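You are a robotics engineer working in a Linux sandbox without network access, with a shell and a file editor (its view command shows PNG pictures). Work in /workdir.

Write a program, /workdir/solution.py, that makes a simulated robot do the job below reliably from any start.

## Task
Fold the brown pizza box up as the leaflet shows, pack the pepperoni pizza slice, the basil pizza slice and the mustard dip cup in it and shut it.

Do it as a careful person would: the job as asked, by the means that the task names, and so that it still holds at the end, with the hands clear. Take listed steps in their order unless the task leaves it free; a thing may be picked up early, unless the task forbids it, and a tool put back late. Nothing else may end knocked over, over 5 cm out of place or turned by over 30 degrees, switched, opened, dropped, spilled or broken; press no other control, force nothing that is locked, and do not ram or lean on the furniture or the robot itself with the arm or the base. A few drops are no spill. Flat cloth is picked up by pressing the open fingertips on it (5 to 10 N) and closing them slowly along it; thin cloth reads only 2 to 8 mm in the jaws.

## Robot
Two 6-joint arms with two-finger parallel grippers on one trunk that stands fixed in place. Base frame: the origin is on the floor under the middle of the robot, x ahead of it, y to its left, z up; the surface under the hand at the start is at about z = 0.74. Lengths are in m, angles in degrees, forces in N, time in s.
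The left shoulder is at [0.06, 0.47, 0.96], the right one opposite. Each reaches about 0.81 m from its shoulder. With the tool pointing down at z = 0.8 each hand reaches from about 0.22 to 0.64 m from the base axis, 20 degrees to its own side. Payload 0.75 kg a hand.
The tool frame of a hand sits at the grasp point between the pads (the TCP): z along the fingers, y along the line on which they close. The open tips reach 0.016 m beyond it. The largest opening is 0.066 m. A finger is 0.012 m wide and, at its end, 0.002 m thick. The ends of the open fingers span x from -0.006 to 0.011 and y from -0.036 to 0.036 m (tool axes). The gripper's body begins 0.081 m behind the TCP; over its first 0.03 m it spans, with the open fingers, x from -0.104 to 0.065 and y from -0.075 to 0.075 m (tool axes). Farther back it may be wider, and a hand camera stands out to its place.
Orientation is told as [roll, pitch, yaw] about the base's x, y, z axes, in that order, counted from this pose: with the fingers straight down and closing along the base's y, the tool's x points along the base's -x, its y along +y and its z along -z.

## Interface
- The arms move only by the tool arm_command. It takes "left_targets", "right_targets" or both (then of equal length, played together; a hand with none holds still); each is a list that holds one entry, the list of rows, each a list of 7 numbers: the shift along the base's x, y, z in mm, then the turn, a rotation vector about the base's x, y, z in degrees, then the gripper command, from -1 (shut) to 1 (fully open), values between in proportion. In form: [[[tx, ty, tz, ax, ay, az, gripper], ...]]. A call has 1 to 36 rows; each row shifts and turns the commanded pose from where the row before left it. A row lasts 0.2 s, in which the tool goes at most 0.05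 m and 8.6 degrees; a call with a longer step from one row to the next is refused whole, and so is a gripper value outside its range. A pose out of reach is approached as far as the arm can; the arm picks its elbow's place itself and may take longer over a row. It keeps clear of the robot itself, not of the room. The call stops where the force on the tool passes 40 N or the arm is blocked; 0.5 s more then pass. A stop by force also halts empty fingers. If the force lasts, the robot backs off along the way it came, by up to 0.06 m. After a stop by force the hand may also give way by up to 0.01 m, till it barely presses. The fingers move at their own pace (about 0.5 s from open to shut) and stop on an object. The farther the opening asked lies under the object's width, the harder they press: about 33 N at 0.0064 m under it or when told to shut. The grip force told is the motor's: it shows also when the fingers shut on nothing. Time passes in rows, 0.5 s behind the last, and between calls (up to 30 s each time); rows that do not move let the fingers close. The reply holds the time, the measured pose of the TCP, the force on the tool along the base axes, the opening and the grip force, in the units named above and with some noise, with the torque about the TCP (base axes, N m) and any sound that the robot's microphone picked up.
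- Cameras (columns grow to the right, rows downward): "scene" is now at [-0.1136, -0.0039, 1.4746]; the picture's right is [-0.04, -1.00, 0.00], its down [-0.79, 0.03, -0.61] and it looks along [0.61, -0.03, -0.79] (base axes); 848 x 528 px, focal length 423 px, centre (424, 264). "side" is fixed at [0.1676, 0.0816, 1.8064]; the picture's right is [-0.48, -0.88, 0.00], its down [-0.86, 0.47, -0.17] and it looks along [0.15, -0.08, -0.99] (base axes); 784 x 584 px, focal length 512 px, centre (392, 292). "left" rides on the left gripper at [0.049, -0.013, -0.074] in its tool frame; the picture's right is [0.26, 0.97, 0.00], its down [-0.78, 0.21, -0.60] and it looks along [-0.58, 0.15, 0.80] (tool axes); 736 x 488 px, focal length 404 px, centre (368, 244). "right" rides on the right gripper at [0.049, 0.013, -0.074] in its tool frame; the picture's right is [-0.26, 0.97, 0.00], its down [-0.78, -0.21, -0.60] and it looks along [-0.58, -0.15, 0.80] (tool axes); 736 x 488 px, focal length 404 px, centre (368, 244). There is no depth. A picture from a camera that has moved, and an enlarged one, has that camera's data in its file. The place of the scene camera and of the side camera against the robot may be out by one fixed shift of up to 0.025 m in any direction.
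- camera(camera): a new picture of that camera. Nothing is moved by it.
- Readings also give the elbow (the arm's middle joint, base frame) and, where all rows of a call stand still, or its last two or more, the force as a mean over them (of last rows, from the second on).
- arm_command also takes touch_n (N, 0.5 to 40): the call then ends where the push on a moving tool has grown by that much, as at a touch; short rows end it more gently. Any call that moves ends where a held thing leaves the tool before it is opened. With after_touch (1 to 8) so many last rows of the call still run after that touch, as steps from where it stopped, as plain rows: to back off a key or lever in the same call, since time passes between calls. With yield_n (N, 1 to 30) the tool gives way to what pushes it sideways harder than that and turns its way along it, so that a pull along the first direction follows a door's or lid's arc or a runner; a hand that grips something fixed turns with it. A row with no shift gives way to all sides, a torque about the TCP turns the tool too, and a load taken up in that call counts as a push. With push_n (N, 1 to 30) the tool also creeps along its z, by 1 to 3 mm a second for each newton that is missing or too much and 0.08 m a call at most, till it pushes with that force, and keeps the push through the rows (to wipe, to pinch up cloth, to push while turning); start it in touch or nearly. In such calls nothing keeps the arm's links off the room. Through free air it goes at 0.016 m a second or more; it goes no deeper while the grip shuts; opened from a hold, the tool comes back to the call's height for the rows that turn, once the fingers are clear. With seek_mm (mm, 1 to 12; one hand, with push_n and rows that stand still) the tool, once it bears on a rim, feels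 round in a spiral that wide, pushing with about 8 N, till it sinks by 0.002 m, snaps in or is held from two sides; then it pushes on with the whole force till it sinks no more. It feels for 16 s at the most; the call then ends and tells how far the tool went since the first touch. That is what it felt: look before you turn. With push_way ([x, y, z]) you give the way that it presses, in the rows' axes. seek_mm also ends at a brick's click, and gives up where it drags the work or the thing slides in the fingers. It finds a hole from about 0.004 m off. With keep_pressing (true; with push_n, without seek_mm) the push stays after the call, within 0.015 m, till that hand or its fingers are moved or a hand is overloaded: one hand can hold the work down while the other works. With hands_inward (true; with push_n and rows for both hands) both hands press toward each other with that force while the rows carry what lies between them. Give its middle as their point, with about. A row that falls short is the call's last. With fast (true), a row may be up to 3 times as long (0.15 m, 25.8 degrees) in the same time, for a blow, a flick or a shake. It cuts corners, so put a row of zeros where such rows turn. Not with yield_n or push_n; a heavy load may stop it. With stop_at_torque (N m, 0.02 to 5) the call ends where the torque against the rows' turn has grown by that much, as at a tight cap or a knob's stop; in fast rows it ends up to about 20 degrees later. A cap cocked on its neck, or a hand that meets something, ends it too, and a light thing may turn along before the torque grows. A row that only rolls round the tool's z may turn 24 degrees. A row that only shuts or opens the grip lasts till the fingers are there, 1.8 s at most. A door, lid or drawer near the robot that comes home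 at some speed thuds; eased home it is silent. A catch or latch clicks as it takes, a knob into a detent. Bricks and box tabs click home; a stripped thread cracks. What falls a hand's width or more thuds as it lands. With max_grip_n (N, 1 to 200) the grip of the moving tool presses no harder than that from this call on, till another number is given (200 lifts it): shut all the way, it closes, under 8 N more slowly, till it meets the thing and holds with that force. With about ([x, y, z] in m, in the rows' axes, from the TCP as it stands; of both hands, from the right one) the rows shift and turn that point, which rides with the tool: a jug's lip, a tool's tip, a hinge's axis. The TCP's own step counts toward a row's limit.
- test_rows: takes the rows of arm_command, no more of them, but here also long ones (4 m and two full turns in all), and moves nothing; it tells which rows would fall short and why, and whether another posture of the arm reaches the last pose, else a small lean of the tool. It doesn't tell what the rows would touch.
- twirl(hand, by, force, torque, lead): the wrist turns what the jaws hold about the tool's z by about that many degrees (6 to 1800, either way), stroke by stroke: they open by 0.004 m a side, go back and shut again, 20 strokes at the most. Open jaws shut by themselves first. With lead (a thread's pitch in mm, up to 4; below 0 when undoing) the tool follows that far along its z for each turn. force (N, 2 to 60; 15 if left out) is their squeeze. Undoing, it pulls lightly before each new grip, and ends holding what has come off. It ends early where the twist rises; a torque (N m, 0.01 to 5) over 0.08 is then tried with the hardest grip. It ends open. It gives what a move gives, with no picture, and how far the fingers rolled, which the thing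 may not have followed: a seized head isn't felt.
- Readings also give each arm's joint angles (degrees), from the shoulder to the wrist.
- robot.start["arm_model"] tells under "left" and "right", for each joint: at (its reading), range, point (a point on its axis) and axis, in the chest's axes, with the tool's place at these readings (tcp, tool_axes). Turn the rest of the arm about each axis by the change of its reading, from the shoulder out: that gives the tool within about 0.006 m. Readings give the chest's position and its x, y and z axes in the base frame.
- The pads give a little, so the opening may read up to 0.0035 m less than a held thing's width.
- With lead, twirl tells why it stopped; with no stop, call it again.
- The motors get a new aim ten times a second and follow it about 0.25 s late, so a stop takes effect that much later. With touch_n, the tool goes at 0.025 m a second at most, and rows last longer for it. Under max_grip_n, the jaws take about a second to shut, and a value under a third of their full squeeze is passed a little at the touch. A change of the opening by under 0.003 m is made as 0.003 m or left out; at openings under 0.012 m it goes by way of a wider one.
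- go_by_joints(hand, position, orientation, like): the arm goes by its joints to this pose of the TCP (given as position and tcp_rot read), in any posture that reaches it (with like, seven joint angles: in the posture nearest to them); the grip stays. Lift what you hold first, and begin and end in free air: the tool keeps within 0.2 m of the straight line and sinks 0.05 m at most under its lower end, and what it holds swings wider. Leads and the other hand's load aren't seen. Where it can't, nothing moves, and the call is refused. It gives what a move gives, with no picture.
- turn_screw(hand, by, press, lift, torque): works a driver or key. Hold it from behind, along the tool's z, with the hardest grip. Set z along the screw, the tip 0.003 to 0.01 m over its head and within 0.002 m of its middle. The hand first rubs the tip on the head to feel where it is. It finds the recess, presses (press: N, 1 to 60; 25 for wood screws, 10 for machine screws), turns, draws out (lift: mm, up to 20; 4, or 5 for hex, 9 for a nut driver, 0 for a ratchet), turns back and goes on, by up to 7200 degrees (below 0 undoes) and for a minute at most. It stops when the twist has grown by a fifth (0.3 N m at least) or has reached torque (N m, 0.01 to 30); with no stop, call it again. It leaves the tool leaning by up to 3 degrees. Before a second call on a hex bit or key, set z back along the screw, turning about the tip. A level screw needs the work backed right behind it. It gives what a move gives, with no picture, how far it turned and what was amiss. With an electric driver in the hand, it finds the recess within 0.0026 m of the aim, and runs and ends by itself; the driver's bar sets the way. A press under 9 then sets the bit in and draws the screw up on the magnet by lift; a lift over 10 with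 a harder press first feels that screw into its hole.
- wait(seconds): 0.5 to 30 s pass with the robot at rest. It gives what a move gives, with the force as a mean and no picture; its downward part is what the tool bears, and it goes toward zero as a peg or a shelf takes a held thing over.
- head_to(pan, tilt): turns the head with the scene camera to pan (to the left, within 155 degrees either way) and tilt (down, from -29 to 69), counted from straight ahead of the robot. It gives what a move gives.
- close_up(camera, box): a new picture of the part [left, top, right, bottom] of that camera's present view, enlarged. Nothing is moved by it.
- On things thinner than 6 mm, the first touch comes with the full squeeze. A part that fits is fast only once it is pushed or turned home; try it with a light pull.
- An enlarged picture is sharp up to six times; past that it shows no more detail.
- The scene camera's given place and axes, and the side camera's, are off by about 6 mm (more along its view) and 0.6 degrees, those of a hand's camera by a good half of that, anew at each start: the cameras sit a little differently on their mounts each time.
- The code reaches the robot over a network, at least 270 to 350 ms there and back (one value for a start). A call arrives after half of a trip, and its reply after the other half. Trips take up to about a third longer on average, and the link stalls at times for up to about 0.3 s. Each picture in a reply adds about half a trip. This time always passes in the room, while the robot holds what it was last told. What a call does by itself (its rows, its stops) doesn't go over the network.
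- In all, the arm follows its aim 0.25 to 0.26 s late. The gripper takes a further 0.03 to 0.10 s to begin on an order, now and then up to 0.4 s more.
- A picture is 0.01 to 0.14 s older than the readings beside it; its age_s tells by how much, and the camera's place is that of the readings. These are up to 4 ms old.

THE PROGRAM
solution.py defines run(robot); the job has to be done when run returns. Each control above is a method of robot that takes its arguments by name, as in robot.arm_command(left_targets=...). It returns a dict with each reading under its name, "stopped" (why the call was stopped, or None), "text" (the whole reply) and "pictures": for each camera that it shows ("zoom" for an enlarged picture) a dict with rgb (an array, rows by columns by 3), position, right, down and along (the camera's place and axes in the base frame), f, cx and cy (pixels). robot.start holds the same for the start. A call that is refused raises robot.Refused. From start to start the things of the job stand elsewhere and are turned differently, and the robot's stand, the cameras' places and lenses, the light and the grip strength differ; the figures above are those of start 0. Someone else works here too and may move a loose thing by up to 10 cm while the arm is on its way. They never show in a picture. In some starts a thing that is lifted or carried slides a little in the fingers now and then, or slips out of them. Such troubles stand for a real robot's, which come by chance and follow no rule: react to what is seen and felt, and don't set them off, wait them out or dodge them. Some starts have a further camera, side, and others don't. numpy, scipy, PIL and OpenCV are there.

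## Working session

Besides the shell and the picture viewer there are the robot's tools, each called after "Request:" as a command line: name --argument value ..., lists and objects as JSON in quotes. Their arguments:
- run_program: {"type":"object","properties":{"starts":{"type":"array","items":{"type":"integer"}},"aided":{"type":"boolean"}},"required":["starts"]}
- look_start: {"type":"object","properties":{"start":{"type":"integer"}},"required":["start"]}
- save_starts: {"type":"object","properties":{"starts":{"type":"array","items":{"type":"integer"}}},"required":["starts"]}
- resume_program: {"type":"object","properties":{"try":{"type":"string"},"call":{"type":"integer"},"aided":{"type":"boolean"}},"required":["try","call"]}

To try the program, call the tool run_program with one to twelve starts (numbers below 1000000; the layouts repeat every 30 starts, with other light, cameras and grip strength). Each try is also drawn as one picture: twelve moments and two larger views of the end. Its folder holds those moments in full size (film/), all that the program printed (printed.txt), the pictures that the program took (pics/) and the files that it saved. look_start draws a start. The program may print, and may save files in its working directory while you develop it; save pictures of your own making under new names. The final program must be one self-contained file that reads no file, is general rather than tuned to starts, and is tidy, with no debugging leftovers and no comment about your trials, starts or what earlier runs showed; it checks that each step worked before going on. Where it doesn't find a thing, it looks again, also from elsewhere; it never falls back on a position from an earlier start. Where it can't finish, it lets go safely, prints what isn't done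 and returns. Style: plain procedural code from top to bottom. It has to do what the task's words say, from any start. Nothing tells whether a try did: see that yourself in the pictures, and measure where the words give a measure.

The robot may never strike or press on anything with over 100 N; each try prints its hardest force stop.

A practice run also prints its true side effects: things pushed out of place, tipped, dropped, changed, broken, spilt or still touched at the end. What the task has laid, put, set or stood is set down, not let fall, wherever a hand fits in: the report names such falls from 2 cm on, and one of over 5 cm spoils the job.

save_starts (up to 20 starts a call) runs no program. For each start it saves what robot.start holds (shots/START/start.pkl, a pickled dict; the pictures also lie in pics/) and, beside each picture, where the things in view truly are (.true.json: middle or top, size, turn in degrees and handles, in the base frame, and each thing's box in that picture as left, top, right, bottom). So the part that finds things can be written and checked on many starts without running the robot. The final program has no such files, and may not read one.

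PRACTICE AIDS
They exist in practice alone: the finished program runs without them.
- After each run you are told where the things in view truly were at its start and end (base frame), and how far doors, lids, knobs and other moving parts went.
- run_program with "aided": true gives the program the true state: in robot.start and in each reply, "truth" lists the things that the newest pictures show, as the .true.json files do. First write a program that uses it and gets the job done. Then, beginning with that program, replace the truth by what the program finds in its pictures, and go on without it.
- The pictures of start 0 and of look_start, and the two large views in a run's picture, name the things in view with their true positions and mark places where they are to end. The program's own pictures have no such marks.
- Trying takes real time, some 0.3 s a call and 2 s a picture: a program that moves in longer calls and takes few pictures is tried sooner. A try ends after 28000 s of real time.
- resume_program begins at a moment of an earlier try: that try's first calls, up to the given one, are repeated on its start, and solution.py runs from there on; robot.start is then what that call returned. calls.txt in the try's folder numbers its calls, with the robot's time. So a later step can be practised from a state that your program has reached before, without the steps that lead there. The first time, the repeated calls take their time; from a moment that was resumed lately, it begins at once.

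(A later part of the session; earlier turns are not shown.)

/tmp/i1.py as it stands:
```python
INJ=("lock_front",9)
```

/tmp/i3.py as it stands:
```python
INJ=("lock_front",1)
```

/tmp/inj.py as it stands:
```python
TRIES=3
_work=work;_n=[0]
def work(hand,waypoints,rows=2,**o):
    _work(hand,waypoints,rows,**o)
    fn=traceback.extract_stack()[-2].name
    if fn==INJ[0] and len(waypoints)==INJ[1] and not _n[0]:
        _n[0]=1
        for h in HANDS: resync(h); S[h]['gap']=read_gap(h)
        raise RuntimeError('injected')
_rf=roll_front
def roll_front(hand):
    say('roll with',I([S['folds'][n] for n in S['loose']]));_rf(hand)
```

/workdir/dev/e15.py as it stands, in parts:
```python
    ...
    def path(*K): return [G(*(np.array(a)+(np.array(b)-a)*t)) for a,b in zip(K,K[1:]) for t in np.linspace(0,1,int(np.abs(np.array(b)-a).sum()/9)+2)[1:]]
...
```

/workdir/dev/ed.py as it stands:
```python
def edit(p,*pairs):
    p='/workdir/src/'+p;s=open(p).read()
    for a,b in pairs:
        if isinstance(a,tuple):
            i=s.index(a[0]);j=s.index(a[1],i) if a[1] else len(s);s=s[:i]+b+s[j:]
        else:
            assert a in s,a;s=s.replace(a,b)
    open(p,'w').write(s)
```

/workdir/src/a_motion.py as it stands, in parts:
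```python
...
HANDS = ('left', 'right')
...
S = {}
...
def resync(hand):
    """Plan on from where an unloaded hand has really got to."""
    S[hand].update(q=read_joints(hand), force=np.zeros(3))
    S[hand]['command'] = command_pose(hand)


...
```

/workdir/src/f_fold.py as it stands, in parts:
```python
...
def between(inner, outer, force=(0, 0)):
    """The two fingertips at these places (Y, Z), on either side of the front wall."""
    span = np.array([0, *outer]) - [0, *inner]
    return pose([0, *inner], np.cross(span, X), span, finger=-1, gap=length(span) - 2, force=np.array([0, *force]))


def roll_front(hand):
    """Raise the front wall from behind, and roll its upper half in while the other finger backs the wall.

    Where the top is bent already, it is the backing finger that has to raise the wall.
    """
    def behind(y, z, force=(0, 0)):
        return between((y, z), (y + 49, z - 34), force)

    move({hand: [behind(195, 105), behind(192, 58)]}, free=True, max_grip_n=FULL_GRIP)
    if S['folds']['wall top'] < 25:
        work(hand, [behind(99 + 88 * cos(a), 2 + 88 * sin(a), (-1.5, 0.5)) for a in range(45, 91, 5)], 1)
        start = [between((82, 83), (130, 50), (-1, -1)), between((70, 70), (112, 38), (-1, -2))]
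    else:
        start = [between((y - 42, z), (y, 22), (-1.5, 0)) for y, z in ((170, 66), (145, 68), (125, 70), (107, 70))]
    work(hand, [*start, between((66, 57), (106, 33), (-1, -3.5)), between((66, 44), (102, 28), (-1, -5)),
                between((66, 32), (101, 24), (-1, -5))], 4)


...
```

```bash
cd /workdir && ./o | cut -c1-200; python dev/tr.py 78 64 283 400 fw,wt,iw | cut -c1-150
```

```text
== 078_start64
roll with (41 0 0)
  >> #284 roll_front:1216<roll_front:1575<fold_fro injected.
8 fold and lock the  FAIL #286 682s (373 22 -0) err(7 7) -0.7 | seen fw=41 | true iw=10 wt=54 fw=51 lfe=87
roll with (55 35 13)
   TXT #299 lock_front:1231 heard: click, click
8 fold and lock the  ok #306 736s (364 13 0) err(1 -0) -0.2 | seen fw=90 wt=90 iw=90 | true iw=90 wt=89 fw=89 rfe=90 lfe=90
END #306 736.2
283 roll_front:1216  l(5 67 34) lag(5 1 2) F(-1 1 5) g34 r(3 -28 6) lag(4 2 1) F(-1 -4 8) g66 fw=90 wt=98 iw=24
284 roll_front:1216  l(4 67 33) lag(4 1 2) F(1 1 7) g33 r(3 -28 5) lag(4 2 1) F(1 -1 19) g66 fw=90 wt=98 iw=26
285 let_go:968  r(3 -28 5) lag(-0 -0 -0) F(1 -2 22) g66 fw=51 wt=54 iw=10
286 let_go:968  r(-42 -534 214) lag(-13 -12 -36) F(-3 1 -1) g66 fw=51 wt=54 iw=10
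287 locate:911 337 fw=51 wt=54 iw=10
288 locate:911 338 fw=51 wt=54 iw=10
289 press:942  r(-1 -31 29) lag(-1 -1 4) F(1 1 0) g66 fw=51 wt=54 iw=10
290 locate:911 340 fw=51 wt=54 iw=10
291 press:944  r(1 -29 5) lag(1 1 1) F(-3 -3 18) g66 fw=51 wt=54 iw=10
292 locate:911 342 fw=51 wt=54 iw=10
293 roll_front:1210  l(-1 194 57) lag(-1 1 -1) F(-0 0 2) g57 r(1 -29 5) lag(1 1 1) F(-3 -4 20) g66 fw=51 wt=54 iw=10
294 roll_front:1216  l(4 66 32) lag(4 1 0) F(-2 5 8) g35 r(1 -29 5) lag(1 1 1) F(-3 -3 19) g66 fw=89 wt=98 iw=28
295 lock_front:1227  l(6 72 16) lag(6 1 4) F(-4 7 8) g27 r(1 -29 5) lag(1 1 0) F(-4 -4 20) g66 fw=89 wt=98 iw=54
296 lock_front:1227  l(6 73 15) lag(6 1 3) F(1 -2 4) g27 r(1 -29 6) lag(1 1 1) F(-2 -3 7) g66 fw=89 wt=97 iw=55
297 lock_front:1227  l(6 73 13) lag(6 0 1) F(2 2 6) g27 r(1 -28 5) lag(2 2 0) F(-1 -2 23) g66 fw=89 wt=97 iw=57
298 lock_front:1227  l(1 73 9) lag(1 1 -3) F(4 -3 1) g27 r(1 -28 6) lag(1 2 1) F(4 3 15) g66 fw=89 wt=97 iw=60
299 lock_front:1231  l(-1 96 6) lag(-1 1 -3) F(4 -4 0) g8 r(-0 -28 5) lag(-0 2 1) F(2 4 16) g66 fw=90 wt=83 iw=98
300 lock_front:1232  l(-3 97 4) lag(-3 1 -4) F(3 -3 -2) g30 r(-0 -28 5) lag(-0 2 0) F(3 4 15) g66 fw=90 wt=82 iw=97
301 lock_front:1236  l(-2 100 54) lag(-2 4 -5) F(-1 2 0) g66 r(-0 -28 5) lag(-0 2 0) F(2 3 15) g66 fw=90 wt=82 iw=97
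302 lock_front:1237  l(0 94 51) lag(0 -2 -0) F(2 -3 17) g66 r(-0 -28 5) lag(-0 2 0) F(4 6 14) g66 fw=89 wt=89 iw=90
303 lock_front:1238  l(0 94 51) lag(0 -2 0) F(-0 -0 5) g66 r(-0 -28 5) lag(-0 2 0) F(2 3 17) g66 fw=89 wt=89 iw=90
304 let_go:968  r(-0 -28 5) lag(-0 2 0) F(2 3 15) g66 fw=89 wt=89 iw=90
305 let_go:968  wt=89
306 locate:911 357 wt=89
```

```bash
cd /workdir && python - <<'E'
import sys;sys.path.insert(0,'dev')
from ed import edit
edit('f_fold.py',
("    if S['folds']['wall top'] < 25:\n","    if 'wall top' not in S['bent']:\n"),
("""        start = [between((82, 83)""","""        S['bent'].add('wall top')
        start = [between((82, 83)"""))
E
./mkr 74 64 8 8 /tmp/inj.py /tmp/i1.py
```

```text
try 074_start64 call 251
```

Request:
resume_program --try "074_start64" --call 251 --aided true

```text
start 64: the program ran to its end; ended at 735 s after 54 calls; force stops 0; side effects: none; picture: runs/079_start64/film.png
truly, at the start (base frame, m): brown pizza box middle [0.427, 0.038, 0.741], turned 173.0 degrees; pepperoni pizza slice middle [0.607, 0.314, 0.75], turned -76.0 degrees; brown pizza box inside top [0.427, 0.037, 0.743], turned 173.0 degrees; basil pizza slice middle [0.484, 0.37, 0.75], turned 163.0 degrees; mustard dip cup middle [0.521, -0.404, 0.754], turned 120.0 degrees; brown pizza box right back ear middle [0.295, -0.069, 0.741], turned to 0.0 degrees (shut 90.0, open 0.0); brown pizza box back wall middle [0.412, -0.084, 0.741], turned to -0.0 degrees (shut 90.0, open 0.0); brown pizza box right lid wing middle [0.29, -0.191, 0.741], turned to 0.0 degrees (shut 90.0, open 0.0); brown pizza box lid middle [0.398, -0.201, 0.741], turned to 0.0 degrees (shut 90.0, open 0.0); brown pizza box inner wall middle [0.448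, 0.215, 0.741], turned to 0.0 degrees (shut 90.0, open 0.0); brown pizza box right side middle [0.31, 0.053, 0.741], turned to 0.0 degrees (shut 90.0, open 0.0); brown pizza box wall top middle [0.445, 0.188, 0.741], turned to -0.0 degrees (shut 90.0, open 0.0); brown pizza box front wall middle [0.442, 0.161, 0.741], turned to -0.0 degrees (shut 90.0, open 0.0); brown pizza box left back ear middle [0.529, -0.098, 0.741], turned to 0.0 degrees (shut 90.0, open 0.0); brown pizza box left lid wing middle [0.505, -0.218, 0.741], turned to 0.0 degrees (shut 90.0, open 0.0); brown pizza box right front ear middle [0.325, 0.177, 0.741], turned to -0.0 degrees (shut 90.0, open 0.0)
truly, at the end (base frame, m): brown pizza box middle [0.365, 0.016, 0.742], turned -179.0 degrees; pepperoni pizza slice middle [0.345, 0.458, 0.75], turned -76.0 degrees; brown pizza box inside top [0.365, 0.014, 0.743], turned -179.0 degrees; basil pizza slice middle [0.484, 0.37, 0.75], turned 163.0 degrees; mustard dip cup middle [0.525, 0.476, 0.754], turned 117.0 degrees; brown pizza box lid flap middle [0.37, -0.339, 0.742], turned to 0.0 degrees (shut 90.0, open 0.0); brown pizza box lid middle [0.368, -0.225, 0.741], turned to 0.0 degrees (shut 90.0, open 0.0); brown pizza box right lid wing middle [0.26, -0.23, 0.742], turned to 0.1 degrees (shut 90.0, open 0.0); brown pizza box left lid wing middle [0.476, -0.227, 0.742], turned to 0.1 degrees (shut 90.0, open 0.0); brown pizza box wall top middle [0.363, 0.112, 0.79], turned to 89.7 degrees (shut 90.0, open 0.0)
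truly, parts that move: brown pizza box right back ear turns from 90 (shut) to 0 (open) degrees: 0 at the start, 0 to 85 on the way, 84.8 at the end; brown pizza box back wall turns from 90 (shut) to 0 (open) degrees: -0 at the start, -0 to -0 on the way, 0 at the end; brown pizza box right lid wing turns from 90 (shut) to 0 (open) degrees: 0 at the start, 0 to 0.1 on the way, 0.1 at the end; brown pizza box lid turns from 90 (shut) to 0 (open) degrees: 0 at the start, 0 to 0 on the way, 0 at the end; brown pizza box inner wall turns from 90 (shut) to 0 (open) degrees: 0 at the start, -1.5 to 100.6 on the way, 89.4 at the end; brown pizza box right side turns from 90 (shut) to 0 (open) degrees: 0 at the start, 0 to 90.2 on the way, 90 at the end; brown pizza box wall top turns from 90 (shut) to 0 (open) degrees: -0 at the start, -0 to 98.3 on the way, 89.7 at the end; brown pizza box front wall turns from 90 (shut) to 0 (open) degrees: -0 at the start, -0 to 90.5 on the way, 89.4 at the end
```

```bash
cd /workdir && ./o | cut -c1-200; python dev/tr.py 79 64 286 400 fw,wt,iw | grep -v locate | cut -c1-150; ./mkr 74 64 8 8 /tmp/inj.py /tmp/i3.py
```

```text
== 079_start64
roll with (41 0 0)
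   TXT #287 lock_front:1232 heard: click, click
  >> #287 lock_front:1232<fold_front:1258<try_to:9 injected.
8 fold and lock the  FAIL #289 692s (373 23 -0) err(9 9) -0.4 | seen fw=90 wt=90 iw=90 | true iw=99 wt=80 fw=90 rfe=90 lfe=90
8 fold and lock the  ok #305 734s (361 15 1) err(-0 -0) -0.2 | seen | true iw=89 wt=90
END #305 734.2
286 lock_front:1228  l(3 73 11) lag(3 0 -1) F(-0 2 6) g26 r(2 -28 6) lag(3 3 1) F(5 7 14) g66 fw=90 wt=98 iw=58
287 lock_front:1232  l(-0 95 10) lag(-0 -0 -1) F(4 -4 1) g8 r(-0 -29 5) lag(0 2 1) F(3 5 15) g66 fw=90 wt=80 iw=101
288 let_go:968  r(-1 -29 5) lag(-0 -0 0) F(1 3 15) g66 fw=90 wt=80 iw=99
289 let_go:968  r(-41 -536 218) lag(-10 -14 -32) F(-2 -0 -1) g66 wt=80
292 press:942  r(-1 -30 29) lag(-1 -0 3) F(1 1 2) g66 fw=90 wt=80 iw=99
294 press:944  r(2 -30 6) lag(2 -0 1) F(-2 -2 19) g66 fw=90 wt=80 iw=99
296 fold_front:1256  l(-2 60 36) lag(-2 -0 1) F(-0 -1 1) g44 r(2 -30 5) lag(2 -0 1) F(-3 -3 21) g66 fw=90 wt=80 iw=99
297 lock_front:1228  l(0 73 11) lag(0 1 -1) F(1 -1 2) g27 r(2 -30 6) lag(2 -0 1) F(-3 -4 19) g66 fw=90 wt=80 iw=99
298 lock_front:1232  l(-1 98 8) lag(-1 3 -3) F(2 -3 0) g8 r(0 -28 5) lag(0 2 1) F(-1 -0 18) g66 fw=90 wt=82 iw=98
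299 lock_front:1233  l(-1 98 8) lag(-1 3 -3) F(3 -4 -2) g30 r(0 -28 5) lag(0 2 1) F(-2 -1 20) g66 fw=90 wt=82 iw=97
300 lock_front:1237  l(2 98 60) lag(2 2 1) F(0 -0 2) g66 r(0 -28 5) lag(0 2 1) F(-2 0 20) g66 fw=90 wt=82 iw=97
301 lock_front:1238  l(-1 95 50) lag(-1 -1 -1) F(2 -2 24) g66 r(0 -28 5) lag(0 2 1) F(-1 0 18) g66 fw=90 wt=90 iw=90
302 lock_front:1239  l(-1 96 51) lag(-1 0 -0) F(-1 3 6) g66 r(0 -28 5) lag(0 2 1) F(-3 -3 20) g66 fw=90 wt=90 iw=89
303 let_go:968  r(0 -28 5) lag(0 2 1) F(-2 -2 19) g66 fw=89 wt=90 iw=89
304 let_go:968  wt=90
try 074_start64 call 251
```

Request:
resume_program --try "074_start64" --call 251 --aided true

```text
start 64: the program ran to its end; ended at 741 s after 57 calls; force stops 0; side effects: none; picture: runs/080_start64/film.png
truly, at the start (base frame, m): brown pizza box middle [0.427, 0.038, 0.741], turned 173.0 degrees; pepperoni pizza slice middle [0.607, 0.314, 0.75], turned -76.0 degrees; brown pizza box inside top [0.427, 0.037, 0.743], turned 173.0 degrees; basil pizza slice middle [0.484, 0.37, 0.75], turned 163.0 degrees; mustard dip cup middle [0.521, -0.404, 0.754], turned 120.0 degrees; brown pizza box right back ear middle [0.295, -0.069, 0.741], turned to 0.0 degrees (shut 90.0, open 0.0); brown pizza box back wall middle [0.412, -0.084, 0.741], turned to -0.0 degrees (shut 90.0, open 0.0); brown pizza box right lid wing middle [0.29, -0.191, 0.741], turned to 0.0 degrees (shut 90.0, open 0.0); brown pizza box lid middle [0.398, -0.201, 0.741], turned to 0.0 degrees (shut 90.0, open 0.0); brown pizza box inner wall middle [0.448, 0.215, 0.741], turned to 0.0 degrees (shut 90.0, open 0.0); brown pizza box right side middle [0.31, 0.053, 0.741], turned to 0.0 degrees (shut 90.0, open 0.0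); brown pizza box wall top middle [0.445, 0.188, 0.741], turned to -0.0 degrees (shut 90.0, open 0.0); brown pizza box front wall middle [0.442, 0.161, 0.741], turned to -0.0 degrees (shut 90.0, open 0.0); brown pizza box left back ear middle [0.529, -0.098, 0.741], turned to 0.0 degrees (shut 90.0, open 0.0); brown pizza box left lid wing middle [0.505, -0.218, 0.741], turned to 0.0 degrees (shut 90.0, open 0.0); brown pizza box right front ear middle [0.325, 0.177, 0.741], turned to -0.0 degrees (shut 90.0, open 0.0)
truly, at the end (base frame, m): brown pizza box middle [0.365, 0.014, 0.742], turned -180.0 degrees; pepperoni pizza slice middle [0.345, 0.458, 0.75], turned -76.0 degrees; brown pizza box inside top [0.365, 0.012, 0.743], turned -180.0 degrees; basil pizza slice middle [0.484, 0.37, 0.75], turned 163.0 degrees; mustard dip cup middle [0.525, 0.476, 0.754], turned 117.0 degrees; brown pizza box lid flap middle [0.366, -0.341, 0.742], turned to 0.0 degrees (shut 90.0, open 0.0); brown pizza box lid middle [0.366, -0.228, 0.741], turned to 0.0 degrees (shut 90.0, open 0.0); brown pizza box right lid wing middle [0.258, -0.231, 0.742], turned to 0.1 degrees (shut 90.0, open 0.0); brown pizza box left lid wing middle [0.474, -0.23, 0.742], turned to 0.1 degrees (shut 90.0, open 0.0); brown pizza box wall top middle [0.365, 0.11, 0.789], turned to 90.6 degrees (shut 90.0, open 0.0)
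truly, parts that move: brown pizza box right back ear turns from 90 (shut) to 0 (open) degrees: 0 at the start, 0 to 85 on the way, 84.8 at the end; brown pizza box back wall turns from 90 (shut) to 0 (open) degrees: -0 at the start, -0 to -0 on the way, 0 at the end; brown pizza box right lid wing turns from 90 (shut) to 0 (open) degrees: 0 at the start, 0 to 0.1 on the way, 0.1 at the end; brown pizza box lid turns from 90 (shut) to 0 (open) degrees: 0 at the start, 0 to 0 on the way, 0 at the end; brown pizza box inner wall turns from 90 (shut) to 0 (open) degrees: 0 at the start, -1.3 to 97.8 on the way, 88.5 at the end; brown pizza box right side turns from 90 (shut) to 0 (open) degrees: 0 at the start, 0 to 90.2 on the way, 90 at the end; brown pizza box wall top turns from 90 (shut) to 0 (open) degrees: -0 at the start, -0 to 98.3 on the way, 90.6 at the end; brown pizza box front wall turns from 90 (shut) to 0 (open) degrees: -0 at the start, -0 to 90.5 on the way, 89.4 at the end
```

```bash
cd /workdir && ./o | cut -c1-200; python dev/tr.py 80 64 284 400 fw,wt,iw | grep -v locate | cut -c1-150
```

```text
== 080_start64
roll with (41 0 0)
  >> #286 lock_front:1228<fold_front:1258<try_to:9 injected.
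8 fold and lock the  FAIL #288 685s (373 22 -0) err(9 9) -0.6 | seen fw=90 wt=90 iw=90 | true iw=28 wt=56 fw=52 lfe=87
roll with (52 54 31)
   TXT #301 lock_front:1232 heard: click, click
8 fold and lock the  ok #308 740s (362 13 0) err(0 -1) 0.2 | seen | true iw=88 wt=91 fw=89 rfe=90 lfe=90
END #308 739.9
284 roll_front:1217  l(4 66 33) lag(4 0 1) F(1 1 9) g34 r(2 -28 5) lag(3 2 1) F(2 -0 17) g66 fw=90 wt=98 iw=26
285 lock_front:1228  l(4 73 14) lag(4 0 2) F(1 0 2) g26 r(2 -29 6) lag(3 1 1) F(-0 -2 5) g66 fw=90 wt=98 iw=56
286 lock_front:1228  l(3 72 14) lag(3 0 2) F(-1 4 7) g26 r(2 -29 6) lag(3 1 1) F(4 4 12) g66 fw=90 wt=98 iw=56
287 let_go:968  r(1 -30 5) lag(-1 -1 -0) F(1 1 15) g66 fw=52 wt=56 iw=28
288 let_go:968  r(-44 -536 217) lag(-14 -13 -33) F(-3 1 -1) g66 fw=52 wt=56 iw=28
291 press:942  r(-0 -30 31) lag(-0 0 5) F(1 1 0) g66 fw=52 wt=56 iw=28
293 press:944  r(4 -29 6) lag(4 1 1) F(-2 -3 18) g66 fw=52 wt=56 iw=28
295 roll_front:1210  l(-1 194 56) lag(-1 3 -3) F(-2 0 1) g59 r(4 -29 5) lag(4 1 0) F(-2 -3 20) g66 fw=52 wt=56 iw=28
296 roll_front:1217  l(1 69 31) lag(1 2 -1) F(-1 3 5) g32 r(4 -29 5) lag(4 1 0) F(-2 -4 21) g66 fw=88 wt=91 iw=42
297 lock_front:1228  l(4 72 17) lag(4 -0 5) F(-4 6 8) g27 r(4 -29 5) lag(4 1 0) F(-2 -4 21) g66 fw=90 wt=97 iw=53
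298 lock_front:1228  l(4 72 15) lag(4 -0 3) F(-2 5 8) g27 r(4 -29 5) lag(4 1 0) F(-2 -4 21) g66 fw=90 wt=98 iw=54
299 lock_front:1228  l(4 73 13) lag(4 1 1) F(1 1 2) g27 r(4 -29 6) lag(4 1 1) F(-2 -3 6) g66 fw=90 wt=97 iw=56
300 lock_front:1228  l(2 73 10) lag(2 1 -2) F(2 0 5) g27 r(4 -29 6) lag(4 1 1) F(1 1 18) g66 fw=90 wt=98 iw=59
301 lock_front:1232  l(-1 96 7) lag(-1 1 -3) F(6 -5 -2) g8 r(1 -29 5) lag(1 1 1) F(4 4 15) g66 fw=90 wt=83 iw=98
302 lock_front:1233  l(-2 97 6) lag(-2 2 -4) F(2 -3 -2) g30 r(1 -29 5) lag(1 1 0) F(4 5 16) g66 fw=90 wt=82 iw=97
303 lock_front:1237  l(0 98 56) lag(0 2 -3) F(0 -1 1) g64 r(1 -29 5) lag(1 1 0) F(3 3 15) g66 fw=90 wt=82 iw=97
304 lock_front:1238  l(1 94 51) lag(1 -2 -0) F(5 -4 22) g65 r(1 -29 5) lag(1 1 0) F(3 5 14) g66 fw=89 wt=91 iw=88
305 lock_front:1239  l(1 94 51) lag(1 -2 -0) F(1 -1 4) g66 r(1 -29 5) lag(1 1 0) F(1 2 16) g66 fw=89 wt=91 iw=88
306 let_go:968  r(1 -29 5) lag(1 1 0) F(2 2 15) g66 fw=89 wt=91 iw=88
307 let_go:968  wt=91
```

```bash
cd /workdir && cat > /tmp/st.py <<'E'
_r=restore
def restore(robot,blob):
    _r(robot,blob);S['folds'].update({'front wall':90,'wall top':90,'inner wall':90});S['bent'].add('wall top');S['reply']=robot.start;S['clicks']=0
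    for h in HANDS: resync(h)
TRIES=3
E
./mkr 76 64 8 99 /tmp/st.py
```

```text
try 076_start64 call 299
```

Request:
resume_program --try "076_start64" --call 150 --aided true

```text
start 64: the program ran to its end; ended at 564 s after 84 calls; force stops 1, the hardest at 43 N; side effects: none; picture: runs/081_start64/film.png
truly, at the start (base frame, m): brown pizza box middle [0.427, 0.038, 0.741], turned 173.0 degrees; pepperoni pizza slice middle [0.607, 0.314, 0.75], turned -76.0 degrees; brown pizza box inside top [0.427, 0.037, 0.743], turned 173.0 degrees; basil pizza slice middle [0.484, 0.37, 0.75], turned 163.0 degrees; mustard dip cup middle [0.521, -0.404, 0.754], turned 120.0 degrees; brown pizza box right back ear middle [0.295, -0.069, 0.741], turned to 0.0 degrees (shut 90.0, open 0.0); brown pizza box back wall middle [0.412, -0.084, 0.741], turned to -0.0 degrees (shut 90.0, open 0.0); brown pizza box right lid wing middle [0.29, -0.191, 0.741], turned to 0.0 degrees (shut 90.0, open 0.0); brown pizza box lid middle [0.398, -0.201, 0.741], turned to 0.0 degrees (shut 90.0, open 0.0); brown pizza box inner wall middle [0.448, 0.215, 0.741], turned to 0.0 degrees (shut 90.0, open 0.0); brown pizza box right side middle [0.31, 0.053, 0.741], turned to 0.0 degrees (shut 90.0, open 0.0); brown pizza box wall top middle [0.445, 0.188, 0.741], turned to -0.0 degrees (shut 90.0, open 0.0); brown pizza box front wall middle [0.442, 0.161, 0.741], turned to -0.0 degrees (shut 90.0, open 0.0); brown pizza box left back ear middle [0.529, -0.098, 0.741], turned to 0.0 degrees (shut 90.0, open 0.0); brown pizza box left lid wing middle [0.505, -0.218, 0.741], turned to 0.0 degrees (shut 90.0, open 0.0); brown pizza box right front ear middle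 [0.325, 0.177, 0.741], turned to -0.0 degrees (shut 90.0, open 0.0)
truly, at the end (base frame, m): brown pizza box middle [0.381, 0.012, 0.742], turned 178.0 degrees; pepperoni pizza slice middle [0.345, 0.458, 0.75], turned -76.0 degrees; brown pizza box inside top [0.381, 0.01, 0.743], turned 178.0 degrees; basil pizza slice middle [0.484, 0.37, 0.75], turned 163.0 degrees; mustard dip cup middle [0.525, 0.476, 0.754], turned 117.0 degrees; brown pizza box lid flap middle [0.369, -0.343, 0.742], turned to 0.0 degrees (shut 90.0, open 0.0); brown pizza box lid middle [0.373, -0.229, 0.741], turned to -0.0 degrees (shut 90.0, open 0.0); brown pizza box right lid wing middle [0.265, -0.229, 0.742], turned to 0.1 degrees (shut 90.0, open 0.0); brown pizza box left lid wing middle [0.481, -0.236, 0.742], turned to 0.1 degrees (shut 90.0, open 0.0); brown pizza box wall top middle [0.385, 0.141, 0.779], turned to 94.4 degrees (shut 90.0, open 0.0); brown pizza box inner wall middle [0.384, 0.12, 0.795], turned to 1.5 degrees (shut 90.0, open 0.0); brown pizza box right front ear middle [0.27, 0.135, 0.763], turned to -36.6 degrees (shut 90.0, open 0.0); brown pizza box front wall middle [0.384, 0.128, 0.759], turned to 46.6 degrees (shut 90.0, open 0.0)
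truly, parts that move: brown pizza box right back ear turns from 90 (shut) to 0 (open) degrees: 0 at the start, -49.5 to 0 on the way, -26.2 at the end; brown pizza box back wall turns from 90 (shut) to 0 (open) degrees: -0 at the start, -0 to -0 on the way, 0 at the end; brown pizza box right lid wing turns from 90 (shut) to 0 (open) degrees: 0 at the start, 0 to 0.1 on the way, 0.1 at the end; brown pizza box lid turns from 90 (shut) to 0 (open) degrees: 0 at the start, 0 to 0 on the way, -0 at the end; brown pizza box inner wall turns from 90 (shut) to 0 (open) degrees: 0 at the start, -0.9 to 13.8 on the way, 1.5 at the end; brown pizza box right side turns from 90 (shut) to 0 (open) degrees: 0 at the start, 0 to 151.9 on the way, 83.3 at the end; brown pizza box wall top turns from 90 (shut) to 0 (open) degrees: -0 at the start, -0 to 155.2 on the way, 94.4 at the end; brown pizza box front wall turns from 90 (shut) to 0 (open) degrees: -0 at the start, -0 to 88 on the way, 46.6 at the end
```

```bash
cd /workdir && ./o | cut -c1-200; head -3 runs/076_start64/calls.txt; tail -3 runs/076_start64/calls.txt
```

```text
== 081_start64
  >> #305 press:942<drag:1020<bring:1054<fold_fron row 16 (right hand): the force on the tool passed its limit at 43 N (the readings are from
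8 fold and lock the  FAIL #306 341s (350 140 -1) err(3 110) -1.2 | seen fw=-5 wt=14 iw=98 | true rbe=-26 rfe=-26
8 fold and lock the  FAIL #356 478s (376 15 -1) err(1 -1) -0.3 | seen fw=48 wt=90 iw=90 | true rs=83 wt=94 fw=48 rfe=-37
8 fold and lock the  FAIL #383 563s (378 12 -2) err(0 -0) 0.1 | seen | true 
END #383 562.8
1 2.6 s arm_command
2 4.0 s head_to
3 4.4 s camera
351 840.4 s close_up
352 841.0 s camera
353 843.4 s arm_command
```

Request:
resume_program --try "076_start64" --call 339 --aided true

```text
start 64: the program ran to its end; ended at 1249 s after 154 calls; force stops 1, the hardest at 40 N; side effects: none; picture: runs/082_start64/film.png
truly, at the start (base frame, m): brown pizza box middle [0.427, 0.038, 0.741], turned 173.0 degrees; pepperoni pizza slice middle [0.607, 0.314, 0.75], turned -76.0 degrees; brown pizza box inside top [0.427, 0.037, 0.743], turned 173.0 degrees; basil pizza slice middle [0.484, 0.37, 0.75], turned 163.0 degrees; mustard dip cup middle [0.521, -0.404, 0.754], turned 120.0 degrees; brown pizza box right back ear middle [0.295, -0.069, 0.741], turned to 0.0 degrees (shut 90.0, open 0.0); brown pizza box back wall middle [0.412, -0.084, 0.741], turned to -0.0 degrees (shut 90.0, open 0.0); brown pizza box right lid wing middle [0.29, -0.191, 0.741], turned to 0.0 degrees (shut 90.0, open 0.0); brown pizza box lid middle [0.398, -0.201, 0.741], turned to 0.0 degrees (shut 90.0, open 0.0); brown pizza box inner wall middle [0.448, 0.215, 0.741], turned to 0.0 degrees (shut 90.0, open 0.0); brown pizza box right side middle [0.31, 0.053, 0.741], turned to 0.0 degrees (shut 90.0, open 0.0); brown pizza box wall top middle [0.445, 0.188, 0.741], turned to -0.0 degrees (shut 90.0, open 0.0); brown pizza box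 front wall middle [0.442, 0.161, 0.741], turned to -0.0 degrees (shut 90.0, open 0.0); brown pizza box left back ear middle [0.529, -0.098, 0.741], turned to 0.0 degrees (shut 90.0, open 0.0); brown pizza box left lid wing middle [0.505, -0.218, 0.741], turned to 0.0 degrees (shut 90.0, open 0.0); brown pizza box right front ear middle [0.325, 0.177, 0.741], turned to -0.0 degrees (shut 90.0, open 0.0)
truly, at the end (base frame, m): brown pizza box middle [0.373, 0.019, 0.741], turned 180.0 degrees; pepperoni pizza slice middle [0.409, 0.04, 0.753], turned -90.0 degrees; brown pizza box inside top [0.373, 0.018, 0.743], turned 180.0 degrees; basil pizza slice middle [0.342, 0.041, 0.753], turned 90.0 degrees; mustard dip cup middle [0.372, -0.04, 0.757], turned 116.0 degrees; brown pizza box wall top middle [0.374, 0.116, 0.79], turned to 90.0 degrees (shut 90.0, open 0.0)
truly, parts that move: brown pizza box right back ear turns from 90 (shut) to 0 (open) degrees: 0 at the start, -26.3 to 160.7 on the way, 89.5 at the end; brown pizza box back wall turns from 90 (shut) to 0 (open) degrees: -0 at the start, -0 to 90.5 on the way, 89.4 at the end; brown pizza box right lid wing turns from 90 (shut) to 0 (open) degrees: 0 at the start, 0 to 147.1 on the way, 87.8 at the end; brown pizza box lid turns from 90 (shut) to 0 (open) degrees: 0 at the start, 0 to 92.9 on the way, 92.9 at the end; brown pizza box inner wall turns from 90 (shut) to 0 (open) degrees: 0 at the start, -1.5 to 106.4 on the way, 89.2 at the end; brown pizza box right side turns from 90 (shut) to 0 (open) degrees: 0 at the start, 0 to 91.8 on the way, 89.9 at the end; brown pizza box wall top turns from 90 (shut) to 0 (open) degrees: -0 at the start, -0 to 98.3 on the way, 90 at the end; brown pizza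 box front wall turns from 90 (shut) to 0 (open) degrees: -0 at the start, -0 to 90.5 on the way, 89.4 at the end
```

```bash
cd /workdir && ./o | cut -c1-200
```

```text
== 082_start64
   TXT #307 lock_front:1228 heard: click, click
8 fold and lock the  ok #315 873s (371 17 -0) err(0 -1) -0.3 | seen | true iw=89 wt=90 fw=89 rfe=90 lfe=90 ls=90
9 raise the back wal ok #339 953s (372 18 0) err(0 -0) -0.0 | seen bw=41 l=19 | true bw=42 l=19
10 far wing of the li ok #353 997s (371 18 0) err(0 -1) -0.3 | seen l=15 fw=88 | true l=16 llw=87 lf=-11
11 near wing of the l ok #367 1043s (370 18 0) err(0 -1) 0.1 | seen l=12 nw=91 | true rlw=88 l=14 lf=-8
12 flap of the lid ok #381 1087s (370 18 -0) err(1 -0) -0.3 | seen bw=30 l=18 f=97 | true bw=31 l=18 lf=74
13 pack the slices an ok #437 1187s (370 17 -0) err(-0 -0) -0.3 | seen | true 
14 shut the box ok #453 1247s (370 18 0) err(1 -0) -0.1 | seen bw=90 l=88 f=90 | true rbe=90 bw=89 l=93 lf=87
END #453 1247.4
```

```bash
cd /workdir && cat src/[a-w]_*.py > solution.py && cp solution.py keep/v5.py && python -m pyflakes solution.py 2>&1 | head; python -c "import solution"; awk 'length>120' solution.py; diff keep/v4.py keep/v5.py | grep -c '^[<>]'; grep -n "loose" solution.py
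```

```text
python3.13: No module named pyflakes
184
172:             casts={}, folds=dict.fromkeys(PANELS, 0.0), loose=(), bent=set(), clicks=0, locked=False)
907:    more = (*[name for name in S['loose'] if name not in hinges], *hinges)
1104:    S['loose'] = name, f'{side} front ear', f'{side} back ear'
1126:    S['folds'].update(zip(S['loose'], (87, -25, -25)))
1127:    locate(*S['loose'])
1155:    S['loose'] = ()
1245:    S['loose'] = 'front wall', 'wall top', 'inner wall'
1247:        locate(*S['loose'])
1257:    S['folds'].update(dict.fromkeys(S['loose'], 90))
1282:    S['loose'] = 'back wall', 'lid'
```

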